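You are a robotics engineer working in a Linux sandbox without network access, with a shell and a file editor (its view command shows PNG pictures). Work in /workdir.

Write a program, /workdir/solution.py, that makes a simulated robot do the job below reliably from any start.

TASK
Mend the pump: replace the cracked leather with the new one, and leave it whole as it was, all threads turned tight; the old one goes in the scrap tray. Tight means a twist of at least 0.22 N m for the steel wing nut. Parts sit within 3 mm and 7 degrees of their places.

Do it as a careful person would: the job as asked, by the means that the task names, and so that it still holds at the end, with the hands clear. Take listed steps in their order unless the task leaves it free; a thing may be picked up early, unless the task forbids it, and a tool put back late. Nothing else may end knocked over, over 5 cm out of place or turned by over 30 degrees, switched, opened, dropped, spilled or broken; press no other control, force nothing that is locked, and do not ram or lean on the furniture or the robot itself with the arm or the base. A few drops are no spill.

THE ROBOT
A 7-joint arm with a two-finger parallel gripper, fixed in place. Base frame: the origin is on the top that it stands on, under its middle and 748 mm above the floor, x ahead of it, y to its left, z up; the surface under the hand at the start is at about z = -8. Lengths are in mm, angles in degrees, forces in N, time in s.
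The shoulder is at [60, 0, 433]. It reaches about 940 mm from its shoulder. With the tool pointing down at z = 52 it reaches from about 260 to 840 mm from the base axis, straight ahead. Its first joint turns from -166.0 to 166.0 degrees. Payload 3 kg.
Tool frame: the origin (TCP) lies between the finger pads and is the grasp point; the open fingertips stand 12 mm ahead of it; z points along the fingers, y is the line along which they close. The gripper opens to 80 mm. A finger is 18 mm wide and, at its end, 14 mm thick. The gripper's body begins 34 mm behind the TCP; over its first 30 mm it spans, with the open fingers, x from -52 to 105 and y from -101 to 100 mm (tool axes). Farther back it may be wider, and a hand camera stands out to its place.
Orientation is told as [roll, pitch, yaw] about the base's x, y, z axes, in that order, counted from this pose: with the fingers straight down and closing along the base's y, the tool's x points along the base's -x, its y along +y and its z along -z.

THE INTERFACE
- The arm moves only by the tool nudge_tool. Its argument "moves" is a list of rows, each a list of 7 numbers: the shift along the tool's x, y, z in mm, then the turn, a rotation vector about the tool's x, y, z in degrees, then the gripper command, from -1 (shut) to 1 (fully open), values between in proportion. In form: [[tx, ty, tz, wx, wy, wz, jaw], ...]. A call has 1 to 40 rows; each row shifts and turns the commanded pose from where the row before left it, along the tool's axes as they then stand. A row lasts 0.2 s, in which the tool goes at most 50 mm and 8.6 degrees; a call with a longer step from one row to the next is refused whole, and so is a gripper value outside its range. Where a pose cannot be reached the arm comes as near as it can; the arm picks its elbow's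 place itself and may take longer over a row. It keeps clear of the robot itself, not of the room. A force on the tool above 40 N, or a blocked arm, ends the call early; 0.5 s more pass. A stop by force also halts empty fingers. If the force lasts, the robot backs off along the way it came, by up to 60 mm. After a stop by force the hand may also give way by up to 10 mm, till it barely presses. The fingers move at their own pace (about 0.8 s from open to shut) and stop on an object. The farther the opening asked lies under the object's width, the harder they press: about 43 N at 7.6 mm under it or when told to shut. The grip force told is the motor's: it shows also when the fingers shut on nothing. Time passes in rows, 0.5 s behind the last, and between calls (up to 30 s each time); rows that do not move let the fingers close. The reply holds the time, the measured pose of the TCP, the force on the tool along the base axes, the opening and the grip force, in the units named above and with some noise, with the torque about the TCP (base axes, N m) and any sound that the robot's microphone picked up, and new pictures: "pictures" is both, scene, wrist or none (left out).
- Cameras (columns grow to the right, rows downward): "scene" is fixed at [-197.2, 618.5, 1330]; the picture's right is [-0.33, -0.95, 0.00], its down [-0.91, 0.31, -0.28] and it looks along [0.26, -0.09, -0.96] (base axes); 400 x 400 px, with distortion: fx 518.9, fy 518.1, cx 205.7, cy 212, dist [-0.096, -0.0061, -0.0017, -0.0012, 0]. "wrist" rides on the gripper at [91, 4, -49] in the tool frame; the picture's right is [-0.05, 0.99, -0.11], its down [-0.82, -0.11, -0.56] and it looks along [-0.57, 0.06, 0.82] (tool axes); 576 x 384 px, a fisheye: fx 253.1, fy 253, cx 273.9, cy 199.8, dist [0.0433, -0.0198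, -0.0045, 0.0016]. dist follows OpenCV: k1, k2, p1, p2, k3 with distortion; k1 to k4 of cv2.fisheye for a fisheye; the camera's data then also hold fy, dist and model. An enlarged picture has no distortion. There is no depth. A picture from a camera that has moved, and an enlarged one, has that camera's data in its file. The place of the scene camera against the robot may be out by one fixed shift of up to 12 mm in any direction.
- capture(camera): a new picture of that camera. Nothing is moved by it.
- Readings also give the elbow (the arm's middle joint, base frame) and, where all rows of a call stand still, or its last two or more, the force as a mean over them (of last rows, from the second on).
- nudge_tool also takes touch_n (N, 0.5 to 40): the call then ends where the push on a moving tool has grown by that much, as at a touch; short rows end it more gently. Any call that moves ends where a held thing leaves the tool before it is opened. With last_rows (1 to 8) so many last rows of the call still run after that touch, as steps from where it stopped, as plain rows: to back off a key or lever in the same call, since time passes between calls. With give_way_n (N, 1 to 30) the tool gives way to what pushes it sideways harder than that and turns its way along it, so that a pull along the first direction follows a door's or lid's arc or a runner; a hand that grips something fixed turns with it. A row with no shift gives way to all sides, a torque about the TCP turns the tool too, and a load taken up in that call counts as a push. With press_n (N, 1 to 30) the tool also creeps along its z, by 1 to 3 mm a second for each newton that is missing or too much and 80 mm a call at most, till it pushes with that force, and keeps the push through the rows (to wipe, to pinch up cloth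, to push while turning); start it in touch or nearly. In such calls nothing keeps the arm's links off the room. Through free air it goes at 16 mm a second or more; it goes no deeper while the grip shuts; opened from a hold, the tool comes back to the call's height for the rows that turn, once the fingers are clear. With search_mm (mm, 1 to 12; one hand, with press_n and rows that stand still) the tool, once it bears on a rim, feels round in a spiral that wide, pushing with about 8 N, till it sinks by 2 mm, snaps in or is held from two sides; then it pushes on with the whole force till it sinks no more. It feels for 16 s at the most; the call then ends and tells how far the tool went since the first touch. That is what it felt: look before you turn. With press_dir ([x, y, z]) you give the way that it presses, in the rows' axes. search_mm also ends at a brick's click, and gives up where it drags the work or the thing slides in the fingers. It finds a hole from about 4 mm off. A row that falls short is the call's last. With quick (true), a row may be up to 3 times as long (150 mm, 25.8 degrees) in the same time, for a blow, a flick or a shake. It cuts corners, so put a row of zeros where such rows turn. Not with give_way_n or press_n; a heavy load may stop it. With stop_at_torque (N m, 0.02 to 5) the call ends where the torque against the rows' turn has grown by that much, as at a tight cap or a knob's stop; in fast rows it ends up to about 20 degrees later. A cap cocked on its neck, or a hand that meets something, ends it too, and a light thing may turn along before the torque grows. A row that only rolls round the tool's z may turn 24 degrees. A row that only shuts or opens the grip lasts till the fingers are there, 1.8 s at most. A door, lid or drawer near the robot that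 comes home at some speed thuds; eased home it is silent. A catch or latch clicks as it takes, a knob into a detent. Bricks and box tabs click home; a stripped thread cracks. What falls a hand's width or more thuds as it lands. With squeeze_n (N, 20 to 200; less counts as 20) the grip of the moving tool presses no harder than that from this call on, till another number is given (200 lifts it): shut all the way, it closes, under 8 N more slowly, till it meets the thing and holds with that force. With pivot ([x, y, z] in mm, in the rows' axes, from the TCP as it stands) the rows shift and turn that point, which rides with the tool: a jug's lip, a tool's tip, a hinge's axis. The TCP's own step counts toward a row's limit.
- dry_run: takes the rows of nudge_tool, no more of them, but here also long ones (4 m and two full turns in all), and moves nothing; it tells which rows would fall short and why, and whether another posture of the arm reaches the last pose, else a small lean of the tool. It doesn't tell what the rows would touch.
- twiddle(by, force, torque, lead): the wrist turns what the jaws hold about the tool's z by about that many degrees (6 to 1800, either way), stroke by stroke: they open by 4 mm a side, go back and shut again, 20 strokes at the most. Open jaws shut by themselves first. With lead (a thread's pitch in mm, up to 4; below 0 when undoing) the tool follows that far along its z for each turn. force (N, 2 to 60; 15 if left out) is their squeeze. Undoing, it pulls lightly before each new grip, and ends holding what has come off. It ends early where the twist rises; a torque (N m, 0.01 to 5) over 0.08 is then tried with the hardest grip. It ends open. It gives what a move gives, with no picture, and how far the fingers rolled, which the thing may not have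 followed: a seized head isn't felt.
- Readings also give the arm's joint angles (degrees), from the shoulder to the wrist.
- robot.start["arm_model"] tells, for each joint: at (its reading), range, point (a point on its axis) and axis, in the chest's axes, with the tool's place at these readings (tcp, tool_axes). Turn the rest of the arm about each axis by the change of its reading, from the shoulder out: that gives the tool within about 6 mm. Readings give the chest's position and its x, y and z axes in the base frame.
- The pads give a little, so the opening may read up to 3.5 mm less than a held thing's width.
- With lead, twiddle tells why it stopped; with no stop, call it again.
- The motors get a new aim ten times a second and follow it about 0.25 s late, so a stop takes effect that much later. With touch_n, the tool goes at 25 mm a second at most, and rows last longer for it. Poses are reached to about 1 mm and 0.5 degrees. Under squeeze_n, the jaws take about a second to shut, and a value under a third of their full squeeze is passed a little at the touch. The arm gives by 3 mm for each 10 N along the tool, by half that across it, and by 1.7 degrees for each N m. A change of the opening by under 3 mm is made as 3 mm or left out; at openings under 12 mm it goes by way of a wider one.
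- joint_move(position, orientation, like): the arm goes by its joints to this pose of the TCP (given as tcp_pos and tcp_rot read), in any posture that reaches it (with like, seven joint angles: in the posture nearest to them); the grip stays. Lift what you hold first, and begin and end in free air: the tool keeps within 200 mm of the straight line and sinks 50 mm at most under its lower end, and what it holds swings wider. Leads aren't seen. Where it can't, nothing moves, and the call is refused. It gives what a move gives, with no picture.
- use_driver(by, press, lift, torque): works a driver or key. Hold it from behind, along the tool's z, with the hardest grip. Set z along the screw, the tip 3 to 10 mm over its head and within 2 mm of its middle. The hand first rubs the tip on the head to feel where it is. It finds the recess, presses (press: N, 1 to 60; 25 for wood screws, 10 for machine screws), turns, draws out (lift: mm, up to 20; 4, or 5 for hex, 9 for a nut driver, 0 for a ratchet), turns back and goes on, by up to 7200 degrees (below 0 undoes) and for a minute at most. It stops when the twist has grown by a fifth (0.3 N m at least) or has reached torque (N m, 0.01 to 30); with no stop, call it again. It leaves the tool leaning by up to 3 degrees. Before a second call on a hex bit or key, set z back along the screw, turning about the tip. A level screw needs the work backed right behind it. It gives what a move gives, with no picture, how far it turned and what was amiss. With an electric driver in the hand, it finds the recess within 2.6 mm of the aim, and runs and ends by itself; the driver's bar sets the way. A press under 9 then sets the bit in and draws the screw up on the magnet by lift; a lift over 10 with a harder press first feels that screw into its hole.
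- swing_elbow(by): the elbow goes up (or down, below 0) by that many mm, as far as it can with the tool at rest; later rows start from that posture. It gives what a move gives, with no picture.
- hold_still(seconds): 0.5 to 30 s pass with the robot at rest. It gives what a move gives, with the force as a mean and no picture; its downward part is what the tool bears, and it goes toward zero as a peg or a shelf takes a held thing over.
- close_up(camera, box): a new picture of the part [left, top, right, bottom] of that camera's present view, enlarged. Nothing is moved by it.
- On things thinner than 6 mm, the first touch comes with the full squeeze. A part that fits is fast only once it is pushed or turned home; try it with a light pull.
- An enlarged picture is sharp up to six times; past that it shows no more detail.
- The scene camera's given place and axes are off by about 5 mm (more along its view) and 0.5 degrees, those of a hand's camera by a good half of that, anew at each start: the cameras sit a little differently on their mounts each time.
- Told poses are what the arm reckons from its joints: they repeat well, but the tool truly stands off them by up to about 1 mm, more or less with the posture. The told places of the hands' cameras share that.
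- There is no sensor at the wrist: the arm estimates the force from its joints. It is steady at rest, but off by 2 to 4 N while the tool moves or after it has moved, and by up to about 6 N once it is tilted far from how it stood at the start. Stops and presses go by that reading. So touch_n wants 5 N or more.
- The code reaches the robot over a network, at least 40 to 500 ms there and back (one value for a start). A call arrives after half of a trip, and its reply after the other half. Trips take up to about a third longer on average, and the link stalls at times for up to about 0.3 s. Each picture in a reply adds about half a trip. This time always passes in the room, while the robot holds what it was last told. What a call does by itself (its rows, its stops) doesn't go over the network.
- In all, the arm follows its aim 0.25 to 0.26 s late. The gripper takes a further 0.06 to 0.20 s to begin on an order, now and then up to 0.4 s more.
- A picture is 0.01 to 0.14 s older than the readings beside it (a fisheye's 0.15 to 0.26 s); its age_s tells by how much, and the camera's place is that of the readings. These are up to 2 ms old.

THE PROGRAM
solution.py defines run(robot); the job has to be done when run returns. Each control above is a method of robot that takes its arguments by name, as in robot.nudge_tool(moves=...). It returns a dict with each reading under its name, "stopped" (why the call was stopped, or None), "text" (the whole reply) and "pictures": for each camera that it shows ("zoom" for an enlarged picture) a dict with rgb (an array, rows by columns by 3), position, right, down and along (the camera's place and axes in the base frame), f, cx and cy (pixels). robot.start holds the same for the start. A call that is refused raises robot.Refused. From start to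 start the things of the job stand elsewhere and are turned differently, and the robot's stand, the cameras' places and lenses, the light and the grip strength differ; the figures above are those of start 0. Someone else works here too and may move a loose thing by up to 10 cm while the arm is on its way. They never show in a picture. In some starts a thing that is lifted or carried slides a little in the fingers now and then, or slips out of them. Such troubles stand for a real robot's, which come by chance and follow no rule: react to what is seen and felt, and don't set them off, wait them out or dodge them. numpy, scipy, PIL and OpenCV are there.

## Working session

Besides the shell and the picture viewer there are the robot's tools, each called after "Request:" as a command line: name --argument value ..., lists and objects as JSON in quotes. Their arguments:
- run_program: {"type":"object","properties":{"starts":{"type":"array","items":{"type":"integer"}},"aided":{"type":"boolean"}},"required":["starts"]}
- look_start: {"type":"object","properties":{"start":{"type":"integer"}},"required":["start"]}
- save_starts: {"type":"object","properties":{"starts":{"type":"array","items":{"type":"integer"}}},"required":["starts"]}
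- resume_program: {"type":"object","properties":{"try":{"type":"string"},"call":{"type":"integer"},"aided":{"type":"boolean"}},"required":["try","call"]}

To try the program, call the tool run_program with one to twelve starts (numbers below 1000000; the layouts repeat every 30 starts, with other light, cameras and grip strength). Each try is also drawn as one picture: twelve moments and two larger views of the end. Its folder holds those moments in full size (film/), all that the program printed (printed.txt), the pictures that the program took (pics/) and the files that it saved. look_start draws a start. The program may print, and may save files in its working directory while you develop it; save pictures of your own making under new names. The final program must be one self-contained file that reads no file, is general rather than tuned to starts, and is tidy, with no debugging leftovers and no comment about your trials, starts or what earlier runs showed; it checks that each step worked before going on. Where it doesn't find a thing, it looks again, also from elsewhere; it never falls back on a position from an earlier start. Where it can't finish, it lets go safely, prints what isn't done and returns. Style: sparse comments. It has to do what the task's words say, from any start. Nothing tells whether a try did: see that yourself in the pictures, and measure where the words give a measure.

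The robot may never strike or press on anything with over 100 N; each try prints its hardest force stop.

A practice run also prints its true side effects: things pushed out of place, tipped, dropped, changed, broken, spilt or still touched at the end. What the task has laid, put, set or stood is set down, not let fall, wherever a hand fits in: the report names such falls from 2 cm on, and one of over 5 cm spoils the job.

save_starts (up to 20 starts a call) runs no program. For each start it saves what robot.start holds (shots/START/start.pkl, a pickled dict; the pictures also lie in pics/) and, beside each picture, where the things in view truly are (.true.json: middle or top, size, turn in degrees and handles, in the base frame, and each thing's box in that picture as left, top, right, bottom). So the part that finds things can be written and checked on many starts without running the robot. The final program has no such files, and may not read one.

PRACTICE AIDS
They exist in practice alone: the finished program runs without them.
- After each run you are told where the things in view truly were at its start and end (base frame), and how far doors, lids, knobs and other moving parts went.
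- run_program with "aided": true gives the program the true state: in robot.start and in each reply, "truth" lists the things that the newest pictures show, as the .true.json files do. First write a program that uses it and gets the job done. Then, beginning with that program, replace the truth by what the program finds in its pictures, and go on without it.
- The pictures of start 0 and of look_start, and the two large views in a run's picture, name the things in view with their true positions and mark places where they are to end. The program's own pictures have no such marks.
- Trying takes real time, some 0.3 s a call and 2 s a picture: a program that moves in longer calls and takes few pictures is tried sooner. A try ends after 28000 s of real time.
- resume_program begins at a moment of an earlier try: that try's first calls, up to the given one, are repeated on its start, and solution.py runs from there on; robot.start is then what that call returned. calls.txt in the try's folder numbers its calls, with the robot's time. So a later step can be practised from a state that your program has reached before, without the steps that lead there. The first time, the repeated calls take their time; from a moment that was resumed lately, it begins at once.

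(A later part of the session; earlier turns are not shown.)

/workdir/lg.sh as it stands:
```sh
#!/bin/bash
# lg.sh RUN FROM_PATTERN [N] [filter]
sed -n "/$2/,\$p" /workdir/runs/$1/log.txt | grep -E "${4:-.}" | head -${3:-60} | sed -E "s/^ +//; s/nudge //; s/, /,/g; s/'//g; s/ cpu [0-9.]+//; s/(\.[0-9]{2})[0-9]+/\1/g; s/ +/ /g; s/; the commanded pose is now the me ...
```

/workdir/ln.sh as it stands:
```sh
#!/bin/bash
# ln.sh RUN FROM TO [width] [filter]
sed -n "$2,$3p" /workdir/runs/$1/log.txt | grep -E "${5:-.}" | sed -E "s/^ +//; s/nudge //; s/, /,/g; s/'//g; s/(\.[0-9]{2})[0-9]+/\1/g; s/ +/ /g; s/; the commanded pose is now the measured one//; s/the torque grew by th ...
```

Request:
run_program --starts '[1,2,3,4,5,6,8,9,21,26,27,28]' --aided true

```text
start 1: the program ran to its end; ended at 956 s after 558 calls; force stops 0; side effects: pp worn was dropped, not set down; picture: runs/030_start1/film.png
truly, at the start (base frame, mm): hand pump foot middle [225.0, 459.0, 63.0], turned -126.0 degrees; new leather middle [-11.0, 255.0, 14.0], turned -134.0 degrees; brass pump barrel middle [214.0, 467.0, 73.0], turned -126.0 degrees; blue pump head middle [201.0, 477.0, 133.0], turned -126.0 degrees; steel wing nut middle [246.0, 510.0, 130.0], turned -126.0 degrees; steel wing nut middle [183.0, 423.0, 130.0], turned -126.0 degrees; scrap top [386.0, 601.0, -1.0], turned -121.0 degrees; hand pump leaflet middle [486.0, 312.0, 128.0], turned -158.0 degrees
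truly, at the end (base frame, mm): hand pump foot middle [225.0, 459.0, 63.0], turned -126.0 degrees; new leather middle [-11.0, 255.0, 14.0], turned -134.0 degrees; brass pump barrel middle [212.0, 641.0, 32.0], turned -121.0 degrees; blue pump head middle [15.0, 535.0, 31.0], turned -105.0 degrees; steel wing nut middle [121.0, 640.0, 5.0], turned 89.0 degrees; steel wing nut middle [120.0, 582.0, 5.0], turned -96.0 degrees; cracked leather middle [383.0, 599.0, 9.0], turned -129.0 degrees; scrap top [386.0, 601.0, -1.0], turned -121.0 degrees; scrap tray middle [386.0, 601.0, 9.0], turned -121.0 degrees; hand pump leaflet middle [486.0, 312.0, 128.0], turned -158.0 degrees
Stopped: the hand cannot get at the cracked leather. Not done: scrap the cracked leather; fit the new leather; fit the barrel; fit the pump's head; put on the first wing nut; run down the first wing nut; put on the second wing nut; run down the second wing nut; tighten the second wing nut; tighten the first wing nut; check the second wing nut; take the hand away.

start 2: the program ran to its end; ended at 2744 s after 1168 calls; force stops 0; side effects: none; picture: runs/030_start2/film.png
truly, at the start (base frame, mm): hand pump foot middle [294.0, 424.0, 70.0], turned -80.0 degrees; new leather middle [222.0, 132.0, 19.0], turned -92.0 degrees; brass pump barrel middle [280.0, 421.0, 80.0], turned -80.0 degrees; blue pump head middle [263.0, 418.0, 142.0], turned -80.0 degrees; steel wing nut middle [271.0, 476.0, 139.0], turned -80.0 degrees; steel wing nut middle [290.0, 366.0, 139.0], turned -80.0 degrees; scrap top [233.0, 621.0, 3.0], turned -84.0 degrees
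truly, at the end (base frame, mm): hand pump foot middle [294.0, 423.0, 70.0], turned -80.0 degrees; new leather middle [222.0, 132.0, 19.0], turned -92.0 degrees; brass pump barrel middle [280.0, 421.0, 80.0], turned -80.0 degrees; blue pump head middle [263.0, 418.0, 142.0], turned -80.0 degrees; steel wing nut middle [271.0, 476.0, 139.0], turned -80.0 degrees; steel wing nut middle [108.0, 429.0, 7.0], turned -12.0 degrees; scrap top [233.0, 621.0, 3.0], turned -84.0 degrees; hand pump leaflet middle [517.0, 384.0, 132.0], turned -90.0 degrees; spares board middle [222.0, 132.0, 4.0], turned -92.0 degrees
truly, parts that move: corn mill crank turns from 0 (shut) to 360 (open) degrees: -0 at the start, -0 to -0 on the way, -0 at the end
Stopped: the first wing nut is not where it should be. Not done: take off the first wing nut; take off the second wing nut; take off the pump's head; take off the barrel; scrap the cracked leather; fit the new leather; fit the barrel; fit the pump's head; put on the first wing nut; run down the first wing nut; put on the second wing nut; run down the second wing nut; tighten the second wing nut; tighten the first wing nut; check the second wing nut; take the hand away.

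start 3: the program ran to its end; ended at 1676 s after 848 calls; force stops 0; side effects: pp worn was dropped, not set down; picture: runs/030_start3/film.png
truly, at the start (base frame, mm): hand pump foot middle [172.0, 490.0, 63.0], turned -141.0 degrees; new leather middle [-74.0, 302.0, 12.0], turned -136.0 degrees; brass pump barrel middle [163.0, 501.0, 73.0], turned -141.0 degrees; blue pump head middle [152.0, 515.0, 136.0], turned -142.0 degrees; steel wing nut middle [207.0, 536.0, 132.0], turned -141.0 degrees; steel wing nut middle [119.0, 466.0, 132.0], turned -141.0 degrees; scrap top [298.0, 621.0, -4.0], turned -141.0 degrees; hand pump leaflet middle [382.0, 319.0, 124.0], turned -121.0 degrees; scrap tray middle [298.0, 621.0, 5.0], turned -141.0 degrees
truly, at the end (base frame, mm): hand pump foot middle [172.0, 490.0, 63.0], turned -141.0 degrees; new leather middle [-74.0, 302.0, 12.0], turned -136.0 degrees; brass pump barrel middle [178.0, 669.0, 30.0], turned 125.0 degrees; blue pump head middle [-30.0, 549.0, 29.0], turned -120.0 degrees; steel wing nut middle [45.0, 641.0, 2.0], turned -104.0 degrees; steel wing nut middle [66.0, 693.0, 2.0], turned -112.0 degrees; cracked leather middle [163.0, 501.0, 41.0], turned -143.0 degrees; scrap top [298.0, 621.0, -4.0], turned -141.0 degrees; scrap tray middle [298.0, 621.0, 5.0], turned -141.0 degrees; hand pump leaflet middle [382.0, 319.0, 124.0], turned -121.0 degrees; spares board middle [-74.0, 302.0, -3.0], turned -136.0 degrees
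Stopped: the hand cannot get at the cracked leather. Not done: scrap the cracked leather; fit the new leather; fit the barrel; fit the pump's head; put on the first wing nut; run down the first wing nut; put on the second wing nut; run down the second wing nut; tighten the second wing nut; tighten the first wing nut; check the second wing nut; take the hand away.

start 4: the program ran to its end; ended at 572 s after 313 calls; force stops 0; side effects: none; picture: runs/030_start4/film.png
truly, at the start (base frame, mm): hand pump foot middle [389.0, -276.0, 70.0], turned 129.0 degrees; new leather middle [228.0, -21.0, 15.0], turned 130.0 degrees; brass pump barrel middle [400.0, -267.0, 81.0], turned 129.0 degrees; blue pump head middle [414.0, -255.0, 147.0], turned 129.0 degrees; steel wing nut middle [437.0, -312.0, 143.0], turned 129.0 degrees; steel wing nut middle [362.0, -221.0, 143.0], turned 129.0 degrees; scrap top [548.0, -423.0, 0.0], turned 122.0 degrees; hand pump leaflet middle [210.0, -446.0, 128.0], turned 121.0 degrees
truly, at the end (base frame, mm): hand pump foot middle [389.0, -276.0, 70.0], turned 129.0 degrees; new leather middle [228.0, -21.0, 15.0], turned 130.0 degrees; brass pump barrel middle [400.0, -267.0, 81.0], turned 129.0 degrees; blue pump head middle [414.0, -255.0, 147.0], turned 129.0 degrees; steel wing nut middle [437.0, -312.0, 143.0], turned 129.0 degrees; steel wing nut middle [544.0, -205.0, 4.0], turned 19.0 degrees; scrap top [548.0, -423.0, 0.0], turned 122.0 degrees; scrap tray middle [548.0, -423.0, 11.0], turned 122.0 degrees
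Stopped: the first wing nut does not come to rest. Not done: take off the first wing nut; take off the second wing nut; take off the pump's head; take off the barrel; scrap the cracked leather; fit the new leather; fit the barrel; fit the pump's head; put on the first wing nut; run down the first wing nut; put on the second wing nut; run down the second wing nut; tighten the second wing nut; tighten the first wing nut; check the second wing nut; take the hand away.

start 5: the program ran to its end; ended at 797 s after 507 calls; force stops 0; side effects: pp worn was dropped, not set down; picture: runs/030_start5/film.png
truly, at the start (base frame, mm): hand pump foot middle [379.0, 234.0, 76.0], turned -179.0 degrees; new leather middle [68.0, 276.0, 20.0], turned -178.0 degrees; brass pump barrel middle [378.0, 249.0, 86.0], turned -179.0 degrees; blue pump head middle [378.0, 267.0, 153.0], turned -179.0 degrees; steel wing nut middle [438.0, 250.0, 149.0], turned -179.0 degrees; steel wing nut middle [319.0, 247.0, 149.0], turned -179.0 degrees; scrap top [569.0, 257.0, 4.0], turned 174.0 degrees; hand pump leaflet middle [441.0, -31.0, 132.0], turned 170.0 degrees; scrap tray middle [569.0, 257.0, 15.0], turned 174.0 degrees
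truly, at the end (base frame, mm): hand pump foot middle [379.0, 234.0, 76.0], turned -179.0 degrees; new leather middle [68.0, 276.0, 20.0], turned -178.0 degrees; brass pump barrel middle [495.0, 386.0, 41.0], turned -175.0 degrees; blue pump head middle [465.0, 521.0, 40.0], turned -165.0 degrees; steel wing nut middle [361.0, 417.0, 11.0], turned 40.0 degrees; steel wing nut middle [421.0, 415.0, 11.0], turned 24.0 degrees; cracked leather middle [554.0, 242.0, 15.0], turned -180.0 degrees; scrap top [569.0, 257.0, 4.0], turned 174.0 degrees; scrap tray middle [569.0, 257.0, 15.0], turned 174.0 degrees; hand pump leaflet middle [441.0, -31.0, 132.0], turned 170.0 degrees
Stopped: the hand cannot get at the cracked leather. Not done: scrap the cracked leather; fit the new leather; fit the barrel; fit the pump's head; put on the first wing nut; run down the first wing nut; put on the second wing nut; run down the second wing nut; tighten the second wing nut; tighten the first wing nut; check the second wing nut; take the hand away.

start 6: the program ran to its end; ended at 2045 s after 1267 calls; force stops 0; side effects: none; picture: runs/030_start6/film.png
truly, at the start (base frame, mm): hand pump foot middle [553.0, 132.0, 64.0], turned -157.0 degrees; new leather middle [300.0, -29.0, 14.0], turned -134.0 degrees; brass pump barrel middle [548.0, 145.0, 74.0], turned -157.0 degrees; blue pump head middle [541.0, 160.0, 135.0], turned -157.0 degrees; steel wing nut middle [598.0, 166.0, 132.0], turned -157.0 degrees; steel wing nut middle [498.0, 123.0, 132.0], turned -157.0 degrees; scrap top [701.0, 349.0, -1.0], turned -148.0 degrees
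truly, at the end (base frame, mm): hand pump foot middle [553.0, 132.0, 64.0], turned -157.0 degrees; brass pump barrel middle [549.0, 145.0, 74.0], turned -40.0 degrees; blue pump head middle [542.0, 161.0, 135.0], turned -157.0 degrees; steel wing nut middle [598.0, 166.0, 131.0], turned 27.0 degrees; steel wing nut middle [498.0, 123.0, 132.0], turned 52.0 degrees; cracked leather middle [700.0, 348.0, 10.0], turned -159.0 degrees; scrap top [701.0, 349.0, -1.0], turned -148.0 degrees; hand pump leaflet middle [739.0, 3.0, 128.0], turned -135.0 degrees; scrap tray middle [701.0, 349.0, 9.0], turned -148.0 degrees
The pump is mended: new leather in, both wing nuts tight, the cracked leather in the scrap tray.

start 8: the program ran to its end; ended at 962 s after 550 calls; force stops 0; side effects: none; picture: runs/030_start8/film.png
truly, at the start (base frame, mm): hand pump foot middle [386.0, -312.0, 73.0], turned 123.0 degrees; new leather middle [251.0, -19.0, 14.0], turned 130.0 degrees; brass pump barrel middle [399.0, -304.0, 85.0], turned 123.0 degrees; blue pump head middle [415.0, -293.0, 155.0], turned 123.0 degrees; steel wing nut middle [433.0, -357.0, 151.0], turned 123.0 degrees; steel wing nut middle [365.0, -251.0, 151.0], turned 123.0 degrees; scrap top [585.0, -452.0, -2.0], turned 111.0 degrees; hand pump leaflet middle [214.0, -438.0, 126.0], turned 132.0 degrees
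truly, at the end (base frame, mm): hand pump foot middle [386.0, -312.0, 73.0], turned 123.0 degrees; new leather middle [251.0, -19.0, 14.0], turned 130.0 degrees; brass pump barrel middle [523.0, -333.0, 39.0], turned 57.0 degrees; blue pump head middle [524.0, -140.0, 36.0], turned 148.0 degrees; steel wing nut middle [584.0, -293.0, 3.0], turned 153.0 degrees; steel wing nut middle [570.0, -246.0, 6.0], turned 153.0 degrees; cracked leather middle [399.0, -304.0, 49.0], turned 123.0 degrees; scrap top [585.0, -452.0, -2.0], turned 111.0 degrees; scrap tray middle [585.0, -452.0, 8.0], turned 111.0 degrees; spares board middle [251.0, -19.0, -2.0], turned 130.0 degrees
Stopped: the hand cannot get at the barrel. Not done: take off the barrel; scrap the cracked leather; fit the new leather; fit the barrel; fit the pump's head; put on the first wing nut; run down the first wing nut; put on the second wing nut; run down the second wing nut; tighten the second wing nut; tighten the first wing nut; check the second wing nut; take the hand away.

start 9: the program ran to its end; ended at 921 s after 476 calls; force stops 0; side effects: none; picture: runs/030_start9/film.png
truly, at the start (base frame, mm): hand pump foot middle [73.0, -569.0, 70.0], turned 126.0 degrees; new leather middle [-58.0, -284.0, 12.0], turned 128.0 degrees; brass pump barrel middle [85.0, -560.0, 81.0], turned 126.0 degrees; blue pump head middle [101.0, -548.0, 151.0], turned 126.0 degrees; steel wing nut middle [121.0, -610.0, 147.0], turned 126.0 degrees; steel wing nut middle [48.0, -509.0, 147.0], turned 126.0 degrees; scrap top [264.0, -738.0, -5.0], turned 152.0 degrees
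truly, at the end (base frame, mm): hand pump foot middle [73.0, -569.0, 70.0], turned 126.0 degrees; new leather middle [-58.0, -284.0, 12.0], turned 128.0 degrees; brass pump barrel middle [225.0, -411.0, 34.0], turned 147.0 degrees; blue pump head middle [360.0, -501.0, 33.0], turned -157.0 degrees; steel wing nut middle [256.0, -546.0, 3.0], turned 156.0 degrees; steel wing nut middle [245.0, -457.0, -1.0], turned 179.0 degrees; cracked leather middle [256.0, -734.0, 7.0], turned 125.0 degrees; scrap top [264.0, -738.0, -5.0], turned 152.0 degrees; scrap tray middle [264.0, -738.0, 6.0], turned 152.0 degrees
Stopped: the hand cannot get at the cracked leather. Not done: scrap the cracked leather; fit the new leather; fit the barrel; fit the pump's head; put on the first wing nut; run down the first wing nut; put on the second wing nut; run down the second wing nut; tighten the second wing nut; tighten the first wing nut; check the second wing nut; take the hand away.

start 21: the program ran to its end; ended at 1001 s after 616 calls; force stops 0; side effects: none; picture: runs/030_start21/film.png
truly, at the start (base frame, mm): hand pump foot middle [182.0, -441.0, 76.0], turned 102.0 degrees; new leather middle [255.0, -147.0, 18.0], turned 87.0 degrees; brass pump barrel middle [197.0, -438.0, 87.0], turned 102.0 degrees; blue pump head middle [217.0, -434.0, 157.0], turned 102.0 degrees; steel wing nut middle [210.0, -499.0, 153.0], turned 102.0 degrees; steel wing nut middle [184.0, -376.0, 153.0], turned 102.0 degrees; scrap top [218.0, -660.0, 0.0], turned 54.0 degrees; hand pump leaflet middle [-54.0, -346.0, 129.0], turned 84.0 degrees
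truly, at the end (base frame, mm): hand pump foot middle [182.0, -441.0, 76.0], turned 102.0 degrees; new leather middle [255.0, -147.0, 18.0], turned 87.0 degrees; brass pump barrel middle [344.0, -365.0, 39.0], turned 123.0 degrees; blue pump head middle [479.0, -486.0, 38.0], turned 125.0 degrees; steel wing nut middle [359.0, -501.0, 8.0], turned 133.0 degrees; steel wing nut middle [374.0, -440.0, 8.0], turned 136.0 degrees; cracked leather middle [217.0, -659.0, 12.0], turned 98.0 degrees; scrap top [218.0, -660.0, 0.0], turned 54.0 degrees; scrap tray middle [218.0, -660.0, 9.0], turned 54.0 degrees; hand pump leaflet middle [-54.0, -346.0, 129.0], turned 84.0 degrees
Stopped: the hand cannot get at the cracked leather. Not done: scrap the cracked leather; fit the new leather; fit the barrel; fit the pump's head; put on the first wing nut; run down the first wing nut; put on the second wing nut; run down the second wing nut; tighten the second wing nut; tighten the first wing nut; check the second wing nut; take the hand away.

start 26: the program ran to its end; ended at 6371 s after 1698 calls; force stops 0; side effects: none; picture: runs/030_start26/film.png
truly, at the start (base frame, mm): hand pump foot middle [273.0, 333.0, 65.0], turned -65.0 degrees; new leather middle [201.0, 21.0, 13.0], turned -94.0 degrees; brass pump barrel middle [261.0, 327.0, 76.0], turned -65.0 degrees; blue pump head middle [244.0, 319.0, 140.0], turned -65.0 degrees; steel wing nut middle [237.0, 379.0, 137.0], turned -65.0 degrees; steel wing nut middle [285.0, 274.0, 137.0], turned -65.0 degrees; scrap top [263.0, 554.0, -4.0], turned -93.0 degrees; scrap tray middle [263.0, 554.0, 6.0], turned -93.0 degrees; hand pump leaflet middle [506.0, 296.0, 125.0], turned -95.0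 degrees
truly, at the end (base frame, mm): hand pump foot middle [274.0, 333.0, 65.0], turned -65.0 degrees; new leather middle [201.0, 21.0, 13.0], turned -94.0 degrees; brass pump barrel middle [261.0, 327.0, 76.0], turned -65.0 degrees; blue pump head middle [179.0, 438.0, 34.0], turned -50.0 degrees; steel wing nut middle [30.0, 340.0, 3.0], turned -18.0 degrees; steel wing nut middle [90.0, 341.0, 3.0], turned 166.0 degrees; scrap top [263.0, 554.0, -4.0], turned -93.0 degrees; scrap tray middle [263.0, 554.0, 6.0], turned -93.0 degrees
truly, parts that move: corn mill crank turns from 0 (shut) to 360 (open) degrees: -0 at the start, -0 to -0 on the way, -0 at the end
Stopped: the pump's head is not where it should be. Not done: take off the pump's head; take off the barrel; scrap the cracked leather; fit the new leather; fit the barrel; fit the pump's head; put on the first wing nut; run down the first wing nut; put on the second wing nut; run down the second wing nut; tighten the second wing nut; tighten the first wing nut; check the second wing nut; take the hand away.

start 27: the program ran to its end; ended at 808 s after 506 calls; force stops 0; side effects: pp worn was dropped, not set down; picture: runs/030_start27/film.png
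truly, at the start (base frame, mm): hand pump foot middle [453.0, 87.0, 69.0], turned -174.0 degrees; new leather middle [172.0, 160.0, 15.0], turned 173.0 degrees; brass pump barrel middle [452.0, 101.0, 80.0], turned -174.0 degrees; blue pump head middle [450.0, 119.0, 145.0], turned -174.0 degrees; steel wing nut middle [509.0, 107.0, 141.0], turned -174.0 degrees; steel wing nut middle [394.0, 95.0, 141.0], turned -174.0 degrees; scrap top [679.0, 81.0, 0.0], turned 157.0 degrees; spares board middle [172.0, 160.0, 0.0], turned 173.0 degrees
truly, at the end (base frame, mm): hand pump foot middle [453.0, 87.0, 69.0], turned -174.0 degrees; new leather middle [172.0, 160.0, 15.0], turned 173.0 degrees; brass pump barrel middle [450.0, 340.0, 36.0], turned -148.0 degrees; blue pump head middle [583.0, 310.0, 35.0], turned -157.0 degrees; steel wing nut middle [420.0, 266.0, 7.0], turned -133.0 degrees; steel wing nut middle [480.0, 265.0, 7.0], turned -140.0 degrees; cracked leather middle [715.0, 92.0, 11.0], turned 16.0 degrees; scrap top [680.0, 81.0, 0.0], turned 157.0 degrees; scrap tray middle [680.0, 81.0, 11.0], turned 157.0 degrees; hand pump leaflet middle [439.0, -154.0, 128.0], turned -180.0 degrees
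Stopped: the hand cannot get at the cracked leather. Not done: scrap the cracked leather; fit the new leather; fit the barrel; fit the pump's head; put on the first wing nut; run down the first wing nut; put on the second wing nut; run down the second wing nut; tighten the second wing nut; tighten the first wing nut; check the second wing nut; take the hand away.

start 28: the program ran to its end; ended at 1071 s after 682 calls; force stops 0; side effects: none; picture: runs/030_start28/film.png
truly, at the start (base frame, mm): hand pump foot middle [234.0, 444.0, 73.0], turned -134.0 degrees; new leather middle [19.0, 257.0, 16.0], turned -134.0 degrees; brass pump barrel middle [223.0, 454.0, 84.0], turned -134.0 degrees; blue pump head middle [209.0, 467.0, 152.0], turned -134.0 degrees; steel wing nut middle [265.0, 498.0, 149.0], turned -134.0 degrees; steel wing nut middle [181.0, 410.0, 149.0], turned -134.0 degrees; scrap top [400.0, 572.0, -1.0], turned -102.0 degrees
truly, at the end (base frame, mm): hand pump foot middle [234.0, 444.0, 73.0], turned -134.0 degrees; new leather middle [223.0, 455.0, 49.0], turned -135.0 degrees; brass pump barrel middle [10.0, 608.0, 22.0], turned 10.0 degrees; blue pump head middle [241.0, 655.0, 36.0], turned -129.0 degrees; steel wing nut middle [88.0, 563.0, 7.0], turned -98.0 degrees; steel wing nut middle [135.0, 610.0, 7.0], turned -108.0 degrees; cracked leather middle [401.0, 572.0, 11.0], turned -134.0 degrees; scrap top [400.0, 572.0, -1.0], turned -102.0 degrees
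Stopped: there is no room for the barrel. Not done: fit the barrel; fit the pump's head; put on the first wing nut; run down the first wing nut; put on the second wing nut; run down the second wing nut; tighten the second wing nut; tighten the first wing nut; check the second wing nut; take the hand away.
```

```bash
cd /workdir; for s in 1 5 21; do echo == $s; n=$(grep -n 'DROP cracked' runs/030_start$s/log.txt | cut -d: -f1); ./ln.sh 030_start$s $n $((n+70)) 150 '!!|LOC|dry|> exam' | head -12; done; for s in 3 9 27; do echo == $s; grep -E '!!' runs/030_start$s/log.txt | uniq -c | cut -c1-100; done
```

```text
== 1
!! DROP cracked leather row 10 of 12
!! Trouble the hand was stopped on its way
!! Lost the cracked leather is not where it should be
> examine cracked leather
LOC 50 LEATHER moved [ 8.5 53.2 -12.1] [512,515] sup 0.30 err [ 5.5 -15.8 -11.3] yaw 128.2 tilt 0.0/0 cpu 0.2
LOC 51 LEATHER moved [14.9 13.8 19.8] [512,515] sup 0.22 err [ 10.9 -52.8 6. ] yaw 23.1 tilt 174.2/0 cpu 12.5
> examine cracked leather
LOC 52 LEATHER moved [23. 29. -4.2] [518,521] sup 0.19 err [-180. 45. -3.4] yaw 127.1 tilt 0.0/0 cpu 0.2
LOC 53 LEATHER moved [-37.1 40.6 8. ] [518,521] sup 0.15 err [-241.1 60. -5.8] yaw -171.4 tilt 172.6/0 cpu 11.3
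> examine cracked leather
LOC 54 LEATHER moved [-2.2 0.3 -0.5] [524,527] sup 0.64 err [-1.1 0.4 0.3] yaw 128.2 tilt 0.0/0 cpu 0.3
LOC 55 LEATHER moved [-2.2 -2.3 -6.1] [524,527] sup 0.64 err [-1.1 0.4 0.3] yaw -79.5 tilt 0.2/0 cpu 13.4
== 5
!! DROP cracked leather row 10 of 11
!! Trouble the hand was stopped on its way
!! Lost the cracked leather is not where it should be
> examine cracked leather
LOC 44 LEATHER moved [ 34. -42.2 -6.7] [461,464] sup 0.27 err [-5. 15.8 -5.3] yaw -179.0 tilt 0.0/0 cpu 0.2
LOC 45 LEATHER moved [-26.9 -7.4 4.9] [461,464] sup 0.19 err [-62.7 52. 11.9] yaw -119.8 tilt 18.2/0 cpu 12.0
> examine cracked leather
LOC 46 LEATHER moved [5.2 1.7 1.4] [467,470] sup 0.16 err [-63.8 134.7 2.8] yaw -179.3 tilt 0.0/0 cpu 0.2
LOC 47 LEATHER moved [3.5 6.5 9.9] [467,470] sup 0.27 err [-61.7 137.7 15.8] yaw -136.4 tilt 32.2/0 cpu 7.5
> examine cracked leather
LOC 48 LEATHER moved [-14.4 -15.4 0.1] [473,476] sup 0.77 err [-0.3 -0.4 1.5] yaw 175.9 tilt 0.0/0 cpu 0.3
LOC 49 LEATHER moved [-0.5 -0.1 -0. ] [481] sup 0.79 err [-0.8 -0.5 1.5] yaw 175.9 tilt 0.0/0 cpu 0.1
== 21
== 3
      1    !! KINDS ['leather', 'barrel']
      1    !! DROP barrel row 6 of 11
      1    !! Trouble the hand was stopped on its way
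      1  !! Lost the barrel is not where it should be
      1  !! DROP cracked leather row 3 of 11
      1  !! Trouble the hand was stopped on its way
      1  !! Lost the cracked leather is not where it should be
      1   !! Lost the cracked leather is not where it should be
      5    !! Trouble the hand cannot get at the cracked leather
== 9
      1    !! KINDS ['leather', 'head']
      1    !! DROP pump's head row 2 of 12
      1    !! Trouble the hand was stopped on its way
      1  !! Lost the pump's head is not where it should be
      1  !! DROP cracked leather row 11 of 13
      1  !! Trouble the hand was stopped on its way
      1  !! Lost the cracked leather is not where it should be
      6    !! Trouble the hand cannot get at the cracked leather
== 27
      1    !! KINDS ['leather', 'barrel']
      1    !! DROP barrel row 9 of 10
      1    !! Trouble the hand was stopped on its way
      1  !! Lost the barrel is not where it should be
      1  !! DROP cracked leather row 9 of 12
      1  !! Trouble the hand was stopped on its way
      1  !! Lost the cracked leather is not where it should be
      6    !! Trouble the hand cannot get at the cracked leathercut: invalid byte/character position ‘!!|LOC|dry|>’
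Try 'cut --help' for more information.
```

```bash
cd /workdir && for s in 21 2 4 6 8 26 28; do echo == $s; grep -nE '!!' runs/030_start$s/log.txt | grep -v 'stopped on its way' | sed 's/: */ /; s/ is not where it should be//' | head -9 | cut -c1-80; done
```

```text
== 21
4 !! KINDS ['nut']
289 !! DROP first wing nut row 8 of 11
299 !! Lost the first wing nut
621 !! DROP second wing nut row 7 of 9
631 !! Lost the second wing nut
800 !! Lost the cracked leather
851 !! Trouble the hand cannot get at the cracked leather
866 !! Trouble the hand cannot get at the cracked leather
881 !! Trouble the hand cannot get at the cracked leather
== 2
4 !! KINDS ['nut']
226 !! DROP first wing nut row 7 of 10
236 !! Lost the first wing nut
302 !! Lost the first wing nut
633 !! Lost the first wing nut
782 !! Lost the first wing nut
1104 !! Lost the first wing nut
1426 !! Lost the first wing nut
1749 !! Lost the first wing nut
== 4
4 !! KINDS ['nut']
293 !! DROP first wing nut row 6 of 10
303 !! Lost the first wing nut
361 !! Trouble the first wing nut does not come to rest
377 !! Trouble the first wing nut does not come to rest
393 !! Trouble the first wing nut does not come to rest
409 !! Trouble the first wing nut does not come to rest
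425 !! Trouble the first wing nut does not come to rest
441 !! Trouble the first wing nut does not come to rest
== 6
4 !! KINDS ['leather', 'barrel']
710 !! DROP barrel row 1 of 8
720 !! Lost the barrel
839 !! DROP cracked leather row 7 of 13
849 !! Lost the cracked leather
933 !! DROP new leather row 8 of 16
943 !! Lost the new leather
1031 !! DROP barrel row 21 of 25
1041 !! Lost the barrel
== 8
4 !! KINDS ['leather', 'barrel']
532 !! DROP barrel row 3 of 12
542 !! Lost the barrel
766 !! Trouble the hand cannot get at the barrel
781 !! Trouble the hand cannot get at the barrel
796 !! Trouble the hand cannot get at the barrel
811 !! Trouble the hand cannot get at the barrel
826 !! Trouble the hand cannot get at the barrel
841 !! Trouble the hand cannot get at the barrel
== 26
4 !! KINDS ['leather', 'head']
545 !! DROP pump's head row 6 of 12
555 !! Lost the pump's head
876 !! Lost the pump's head
1197 !! Lost the pump's head
1518 !! Lost the pump's head
1848 !! Lost the pump's head
2168 !! Lost the pump's head
2498 !! Lost the pump's head
== 28
4 !! KINDS ['leather', 'barrel']
532 !! DROP barrel row 9 of 10
542 !! Lost the barrel
618 !! DROP cracked leather row 2 of 12
628 !! Lost the cracked leather
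761 !! DROP new leather row 7 of 12
771 !! Lost the new leather
809 !! Lost the new leather
897 !! DROP barrel row 4 of 18
```

```bash
cd /workdir && ./ln.sh 030_start21 785 800 150; echo ==2;  ./ln.sh 030_start2 236 330 150 'LOC|touch|squeeze|!!|= '; echo ==4; ./ln.sh 030_start4 303 362 150 'LOC|touch|squeeze|!!|= '
```

```text
> set_down
# 545 4 t 885.1 [217.0,-658.9,56.9] [0.0,0.1,-36.4] F [0.0,1.1,-0.4] Tz -0.09 o 16.0 g 36.3 j-1,2,33
> see_load
LOC 56 PINCHED_LEATHER held [ 1.4 -0. 30.6] [546] sup 0.61 err [-0.4 1.1 2.3] yaw -135.4 tilt 0.3/1 cpu 0.1
LOC 57 PINCHED_LEATHER held [-0. 0. 31.4] [546] sup 0.63 err [0.8 0.3 1.4] yaw -135.4 tilt 0.2/1 cpu 0.0
= True
# 547 1 t 886.3 [216.6,-658.6,53.7] [0.0,0.2,-36.4] F [-0.4,0.7,-0.4] Tz -0.16 o 16.0 g 35.9 j-1,2,33
> lower
# 548 1 {touch_n: 8} t 887.4 [216.8,-659.2,40.9] [0.0,0.2,-36.4] F [-0.9,1.5,-0.6] Tz -0.14 o 16.0 g 36.0 j-1,2,32
# 549 12 {touch_n: 6} t 888.6 [216.5,-659.3,36.4] [0.0,0.1,-36.4] F [-0.5,1.0,1.1] Tz -0.03 o 0.0 g 28.0 stopped in row 5: the held thing left the too
> let_go -2.5
# 550 1 t 890.2 [216.5,-659.2,36.2] [0.0,0.1,-36.4] F [-0.3,1.2,0.5] Tz 0.03 o 3.8 g 0.0 j-1,2,32
# 551 1 t 891.0 [216.6,-659.1,40.9] [0.0,0.1,-36.4] F [-0.3,0.8,-1.6] Tz -0.17 o 3.8 g 0.0 j-1,2,32
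# 552 1 t 892.2 [216.7,-659.1,40.7] [0.0,0.1,-36.4] F [-0.2,0.8,-1.5] Tz -0.17 o 30.1 g 0.0 j-1,2,32
# 553 4 t 893.6 [216.6,-659.3,85.6] [0.0,0.1,-36.4] F [-0.1,0.8,-0.3] Tz -0.04 o 30.1 g 0.1 j-2,2,35
!! Lost the cracked leather is not where it should be
==2
!! Lost the first wing nut is not where it should be
= True
= True
= True
= True
= True
LOC 15 NUT moved [0.4 2.1 0.9] [185,188] sup 0.17 err [1.4 4.1 9.1] yaw -15.6 tilt 0.0/124 cpu 1.7
LOC 16 NUT moved [ 0.7 -4.3 0.5] [185,188] sup 0.56 err [-0.3 -0.2 0.8] yaw -0.4 tilt 124.8/124 cpu 5.3
= True
LOC 17 NUT moved [-0.5 -0. -0. ] [192] sup 0.62 err [-0.7 -0.2 0.8] yaw 0.3 tilt 124.8/124 cpu 0.1
LOC 18 NUT moved [ 0.1 -0.3 -0. ] [201] sup 0.69 err [-0.8 -0.5 0.8] yaw -0.8 tilt 124.8/124 cpu 0.1
# 203 1 {touch_n: 8} t 383.4 [109.3,386.2,36.9] [0.2,-26.1,76.3] F [0.0,0.0,0.4] Tz 0.06 o 51.0 g 0.0 j42,-148,36
# 204 1 {touch_n: 8} t 385.2 [112.1,397.6,15.0] [0.2,-26.0,76.3] F [-0.7,-0.1,-0.3] Tz 0.05 o 51.0 g 0.0 j42,-149,39
# 205 1 {squeeze_n: 60} t 386.8 [112.0,397.4,14.9] [-0.3,-26.2,76.5] F [-0.4,-0.2,-0.2] Tz -0.09 o 39.0 g 42.9 j42,-149,40
# 206 4 {touch_n: 15} t 388.4 [112.0,397.4,22.6] [-0.3,-26.2,76.5] F [-0.3,-0.5,-0.6] Tz -0.18 o 39.0 g 42.6 j46,-147,43
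= True
LOC 19 NUT held [-12.4 -0.2 8.7] [209] sup 0.75 err [-0.2 0.3 -0.2] yaw -0.5 tilt 87.7/89 cpu 0.1
= True
# 211 1 {touch_n: 8} t 394.3 [104.9,429.3,26.2] [0.0,6.2,78.9] F [0.7,-0.7,-0.6] Tz 0.05 o 39.0 g 43.1 j48,-84,44
# 212 12 {touch_n: 6} t 397.0 [105.4,428.5,18.0] [0.0,6.3,78.9] F [0.8,-0.4,-0.3] Tz 0.11 o 39.0 g 42.7 touch j46,-85,44
= -0.40
LOC 20 NUT moved [ 11.5 -21.3 0. ] [217] sup 0.17 err [ 11.3 -10.7 3.2] yaw -8.2 tilt 0.0/90 cpu 0.2
!! Lost the first wing nut is not where it should be
= True
= True
= True
= True
= True
LOC 21 NUT moved [ 9.9 -4.8 -3.9] [231,234] sup 0.14 err [11.9 -3.8 3.4] yaw 12.8 tilt 0.0/90 cpu 1.8
LOC 22 NUT moved [ 0.1 -1.6 -4.8] [231,234] sup 0.48 err [-0. -0.4 0.2] yaw 0.9 tilt 91.8/90 cpu 5.6
= True
==4
!! Lost the first wing nut is not where it should be
= True
= True
= True
= True
= True
LOC 18 NUT moved [-0.8 -6.5 -5.1] [234,237] sup 0.17 err [-1.8 0.5 3.1] yaw 47.4 tilt 0.0/124 cpu 1.7
LOC 19 NUT moved [ -7.5 -20. 0.5] [234,237] sup 0.58 err [0.2 0.8 0.4] yaw -0.0 tilt 124.8/124 cpu 5.5
= True
LOC 20 NUT moved [-0.2 0. 0. ] [241] sup 0.67 err [0. 0.9 0.4] yaw 0.2 tilt 124.8/124 cpu 0.1
LOC 21 NUT moved [ 0.2 -0. -0. ] [246] sup 0.66 err [0.3 0.8 0.4] yaw -0.2 tilt 124.8/124 cpu 0.1
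# 248 1 {touch_n: 8} t 482.6 [570.6,-184.3,26.9] [-0.3,48.1,16.2] F [-0.5,-5.2,2.6] Tz -0.41 o 52.9 g 0.1 j11,-31,83
# 249 1 {touch_n: 8} t 484.3 [553.1,-189.2,9.7] [0.3,47.9,16.6] F [2.2,-4.3,5.2] Tz -0.38 o 52.9 g 0.0 j11,-32,80
# 250 1 {squeeze_n: 60} t 486.0 [552.9,-189.5,9.7] [0.2,47.9,16.6] F [1.3,-4.8,4.2] Tz -0.4 o 41.7 g 27.2 j11,-32,80
# 251 4 {touch_n: 15} t 487.8 [553.3,-189.4,17.8] [0.2,47.9,16.6] F [0.6,-6.1,0.9] Tz -0.78 o 16.8 g 0.0 stopped in row 4: the held thing left the too
# 252 1 {touch_n: 16} t 488.7 [553.2,-189.4,17.8] [0.2,47.9,16.6] F [0.5,-6.2,1.1] Tz -0.76 o 11.5 g 26.9 j11,-32,80
= True
LOC 22 NUT held [ 5.1 0.2 19.6] [255] sup 0.23 err [-0.7 5.7 2. ] yaw -89.3 tilt 71.1/91 cpu 0.1
= False
# 257 1 {touch_n: 8} t 494.2 [541.7,-199.7,22.3] [0.2,13.3,16.2] F [-0.9,-2.9,2.1] Tz -0.12 o 11.5 g 26.5 j13,-36,33
# 258 12 {touch_n: 6} t 495.7 [541.6,-199.9,20.8] [0.2,13.3,16.2] F [-2.8,-3.7,0.5] Tz -0.12 o 11.5 g 26.6 touch j13,-36,33
= 6.49
!! Trouble the first wing nut does not come to rest
```

```bash
cd /workdir && echo ==8;  ./ln.sh 030_start8 542 766 130 'LOC|dry|!!' | tail -12; echo ==26; ./ln.sh 030_start26 555 876 130 'LOC|dry|!!' | head -8; echo ==28; ./ln.sh 030_start28 771 990 170 'LOC|dry|!!' | cut -c1-170 | uniq | head -32; echo == 3; ./lg.sh 030_start3 'DROP cracked' 30 'LOC|dry|!!' 130 | tail -14
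```

```text
==8
LOC 71 BARREL moved [ -9. -33.8 2.5] [492,495] sup 0.13 err [31.7 -7.1 6.1] yaw -53.3 tilt 0.0/121 cpu 0.3
LOC 72 BARREL moved [-79.2 -84.4 8.4] [492,495] sup 0.25 err [ 1.6 0.4 -7.3] yaw 53.6 tilt 94.2/121 cpu 4.6
LOC 73 BARREL moved [-23.7 7.5 4.7] [498,501] sup 0.12 err [-133. -40.8 8.3] yaw -59.6 tilt 0.0/121 cpu 0.2
LOC 74 BARREL moved [ 39.6 -11. -1.4] [498,501] sup 0.26 err [-105.4 -40.1 -16.2] yaw -113.2 tilt 93.0/121 cpu 3.7
LOC 75 BARREL moved [ -0.6 -44.5 3.1] [504,507] sup 0.23 err [-109.9 57.3 6.6] yaw -54.7 tilt 0.0/121 cpu 0.2
LOC 76 BARREL moved [-72.2 -70.1 -10.7] [504,507] sup 0.37 err [-145.8 98.6 -25.7] yaw 66.8 tilt 93.2/121 cpu 4.1
LOC 77 BARREL moved [14. 11.6 -5.3] [510,513] sup 0.14 err [ 54.7 -36.6 -1.7] yaw -55.3 tilt 0.0/121 cpu 0.3
LOC 78 BARREL moved [ 47.5 -65.6 -5.8] [510,513] sup 0.32 err [ 48.1 -86.2 -18.4] yaw -126.0 tilt 90.0/121 cpu 4.7
LOC 79 BARREL moved [ 4.3 -4.9 -4.7] [516,519] sup 0.09 err [45. 96.9 -1.1] yaw -60.1 tilt 0.0/121 cpu 0.3
LOC 80 BARREL moved [ 17.8 -11.1 -4. ] [516,519] sup 0.56 err [ 21.9 156.2 -16.1] yaw -178.5 tilt 89.3/121 cpu 4.8
LOC 81 BARREL moved [-3.6 4.1 -0. ] [524] sup 0.44 err [ 18.5 160.7 -16.1] yaw -179.1 tilt 89.3/121 cpu 0.1
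!! Trouble the hand cannot get at the barrel
==26
!! Lost the pumps head is not where it should be
LOC 36 HEAD moved [ 4.9 -20. 0.1] [408,411] sup 0.25 err [25.1 26.7 1.8] yaw 179.0 tilt 0.0/13 cpu 4.8
LOC 37 HEAD moved [ 14.1 35.7 -24.3] [408,411] sup 0.26 err [-1. -2.6 5.1] yaw -0.9 tilt 11.3/13 cpu 17.5
LOC 38 HEAD moved [ 17.7 -37.4 -2.6] [414,417] sup 0.13 err [264.2 291.1 -1. ] yaw -131.6 tilt 0.0/13 cpu 4.6
LOC 39 HEAD moved [-14.7 8.3 -18.4] [414,417] sup 0.21 err [207.8 259.1 12. ] yaw 138.5 tilt 58.6/13 cpu 16.9
LOC 40 HEAD moved [ 41.3 -20.2 -6.5] [420,423] sup 0.25 err [ 2.1 -3.8 -4.8] yaw -0.5 tilt 0.0/13 cpu 4.8
LOC 41 HEAD moved [ 47.1 41.8 -30.4] [420,423] sup 0.25 err [-0.6 -6.8 -3.2] yaw 0.1 tilt 15.6/13 cpu 17.4
LOC 42 HEAD moved [ 9.8 36.8 -9.5] [426,429] sup 0.17 err [ 29.1 -35.7 14.1] yaw -0.3 tilt 0.0/13 cpu 4.4
==28
!! Lost the new leather is not where it should be
LOC 61 LEATHER moved [ 3.8 2. -4.5] [540,543] sup 0.68 err [-0.2 0. 0.4] yaw 143.6 tilt 0.0/0 cpu 0.2
LOC 62 LEATHER moved [-0.4 -0.1 0. ] [548] sup 0.77 err [-0.6 -0. 0.4] yaw 143.6 tilt 0.0/0 cpu 0.1
LOC 63 LEATHER moved [ 1. -2.5 -0. ] [552] sup 0.06 err [53.5 10.4 0.4] yaw -1.4 tilt 0.0/0 cpu 0.1
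!! Lost the new leather is not where it should be
LOC 64 LEATHER moved [ 1.6 3.8 -3.8] [565,568] sup 0.65 err [ 0.6 -0.2 1.1] yaw 137.1 tilt 0.0/0 cpu 0.2
LOC 65 LEATHER moved [-0.1 0.2 -0. ] [573] sup 0.76 err [0.4 0. 1.1] yaw 137.1 tilt 0.0/0 cpu 0.1
LOC 66 LEATHER moved [ 0.4 0.1 -0. ] [577] sup 0.69 err [0.8 0.1 1.1] yaw 2.1 tilt 0.0/0 cpu 0.1
LOC 67 FOOT moved [ 0. 0.3 -0. ] [584] sup 0.58 err [-0.2 0.3 0.8] yaw 0.6 tilt 0.0/0 cpu 0.2
LOC 68 PINCHED_LEATHER held [ 1.2 -0.2 25.4] [585] sup 0.66 err [0. 1.2 0.7] yaw 43.3 tilt 0.3/0 cpu 0.1
LOC 69 PINCHED_LEATHER held [ 0. -0. 26.3] [585] sup 0.59 err [ 0.1 -0.1 -0.2] yaw 43.3 tilt 0.1/0 cpu 0.0
LOC 70 FOOT moved [ 0. -0.2 -0. ] [593,596] sup 0.56 err [-0.2 -0.1 0.8] yaw 0.7 tilt 0.0/0 cpu 0.5
LOC 71 LEATHER moved [ 0.1 0.2 -0.4] [594,597] sup 0.82 err [ 0.1 -0.4 0.5] yaw 1.7 tilt 0.0/0 cpu 0.1
LOC 72 BARREL moved [-0.2 0.4 -0. ] [601] sup 0.66 err [-0.3 0.4 1.4] yaw 112.7 tilt 0.0/0 cpu 0.1
LOC 73 BARREL moved [ 0.6 -0.6 -0. ] [605] sup 0.73 err [ 0.3 -0.2 1.4] yaw 112.7 tilt 0.0/0 cpu 0.1
!! DROP barrel row 4 of 18
!! Trouble the hand was stopped on its way
!! Lost the barrel is not where it should be
LOC 74 BARREL moved [36.2 29.4 0.8] [630,633] sup 0.17 err [232.2 -57.6 22.2] yaw -8.8 tilt 0.0/90 cpu 0.2
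LOC 75 BARREL moved [-20.4 11. -8.6] [630,633] sup 0.37 err [208.4 -60.3 -4.4] yaw 41.2 tilt 92.0/90 cpu 4.6
LOC 76 BARREL moved [13.7 -8.3 5. ] [636,639] sup 0.15 err [ 4.7 -25.3 26.4] yaw -11.9 tilt 0.0/90 cpu 0.3
LOC 77 BARREL moved [ 16.8 -65.9 -6.3] [636,639] sup 0.63 err [ 0.2 0.5 -0.2] yaw -179.6 tilt 89.3/90 cpu 4.7
LOC 78 BARREL moved [ 0.4 -0.1 -0. ] [643] sup 0.66 err [ 0.5 0.4 -0.2] yaw -179.5 tilt 89.3/90 cpu 0.2
# 644 dry would fall short: row 5,6,7,9 (row 5: the arm is stretched; short by 21.0 mm and 7.0 degrees; no clear posture reaches the last pose from here)
# 645 dry would fall short: row 5,6,7,9 (row 5: the arm is stretched; short by 21.0 mm and 7.0 degrees; no clear posture reaches the last pose from here)
# 646 dry would fall short: row 5,6,7,9 (row 5: the arm is stretched; short by 20.0 mm and 7.0 degrees; no clear posture reaches the last pose from here)
# 647 dry would fall short: row 5,6,7,9 (row 5: the arm is stretched; short by 20.0 mm and 7.0 degrees; no clear posture reaches the last pose from here)
# 648 dry would fall short: row 5,6,7,9 (row 5: the arm is stretched; short by 8.0 mm and 2.0 degrees; no clear posture reaches the last pose from here)
# 649 dry would fall short: row 5,6,7,9 (row 5: the arm is stretched; short by 8.0 mm and 2.0 degrees; no clear posture reaches the last pose from here)
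# 650 dry would fall short: row 5,6,7,9 (row 5: the arm is stretched; short by 8.0 mm and 2.0 degrees; no clear posture reaches the last pose from here)
# 651 dry would fall short: row 5,6,7,9 (row 5: the arm is stretched; short by 7.0 mm and 2.0 degrees; no clear posture reaches the last pose from here)
# 652 dry would fall short: row 23,24,25,27 (row 23: the arm is stretched; short by 5.0 mm and 5.0 degrees; no clear posture reaches the last pose from here;
== 3
LOC 68 LEATHER moved [19.1 3.9 15.4] [594,597] sup 0.34 err [19.1 6.3 68.6] yaw 54.5 tilt 175.6/0
LOC 69 LEATHER moved [ 0.5 -0.1 2.3] [600,603] sup 0.36 err [ 1.2 -0.1 3.2] yaw 145.1 tilt 0.0/0
LOC 70 LEATHER moved [ 2. -2.7 10. ] [600,603] sup 0.45 err [ 2.8 0.5 -4.3] yaw -0.5 tilt 177.9/0
LOC 71 LEATHER moved [41.4 -1.1 -1.4] [606,609] sup 0.31 err [-13.7 -8.5 -13.7] yaw 144.3 tilt 0.0/0
LOC 72 LEATHER moved [53.9 3.5 20.1] [606,609] sup 0.46 err [ 0.3 -0.7 -7.5] yaw -175.0 tilt 171.6/0
LOC 73 LEATHER moved [20.1 51.7 14.1] [612,615] sup 0.43 err [ 1.1 -1. 1.8] yaw 144.6 tilt 0.0/0
LOC 74 LEATHER moved [21.1 47.7 19.3] [612,615] sup 0.40 err [ 1.2 -1. -8.2] yaw 167.0 tilt 171.4/0
LOC 75 LEATHER moved [27.1 9. -2.9] [618,621] sup 0.16 err [-16.1 -26.2 89.2] yaw 142.2 tilt 0.0/0
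LOC 76 LEATHER moved [23.7 -8.9 9.7] [618,621] sup 0.25 err [-24.4 -35.9 89.5] yaw 5.3 tilt 135.3/0
LOC 77 LEATHER moved [ 4.4 48.9 5.9] [624,627] sup 0.10 err [139.5 168. -27.8] yaw 143.4 tilt 0.0/0
LOC 78 LEATHER moved [-47.8 -2.2 17.8] [624,627] sup 0.21 err [ 80.8 115.1 -27.9] yaw 86.0 tilt 133.2/0
LOC 79 LEATHER moved [-23.8 -23. 5.9] [630,633] sup 0.22 err [ 38.2 61. -27.7] yaw 144.1 tilt 0.0/0
LOC 80 LEATHER moved [-21.8 -55.5 0.7] [630,633] sup 0.19 err [ 42.4 33.3 -27.5] yaw -88.4 tilt 16.6/0
LOC 81 LEATHER moved [-14.1 -21.2 -2.9] [636,639] sup 0.14 err [-322.1 187.8 -36.5] yaw 141.4 tilt 0.0/0
```

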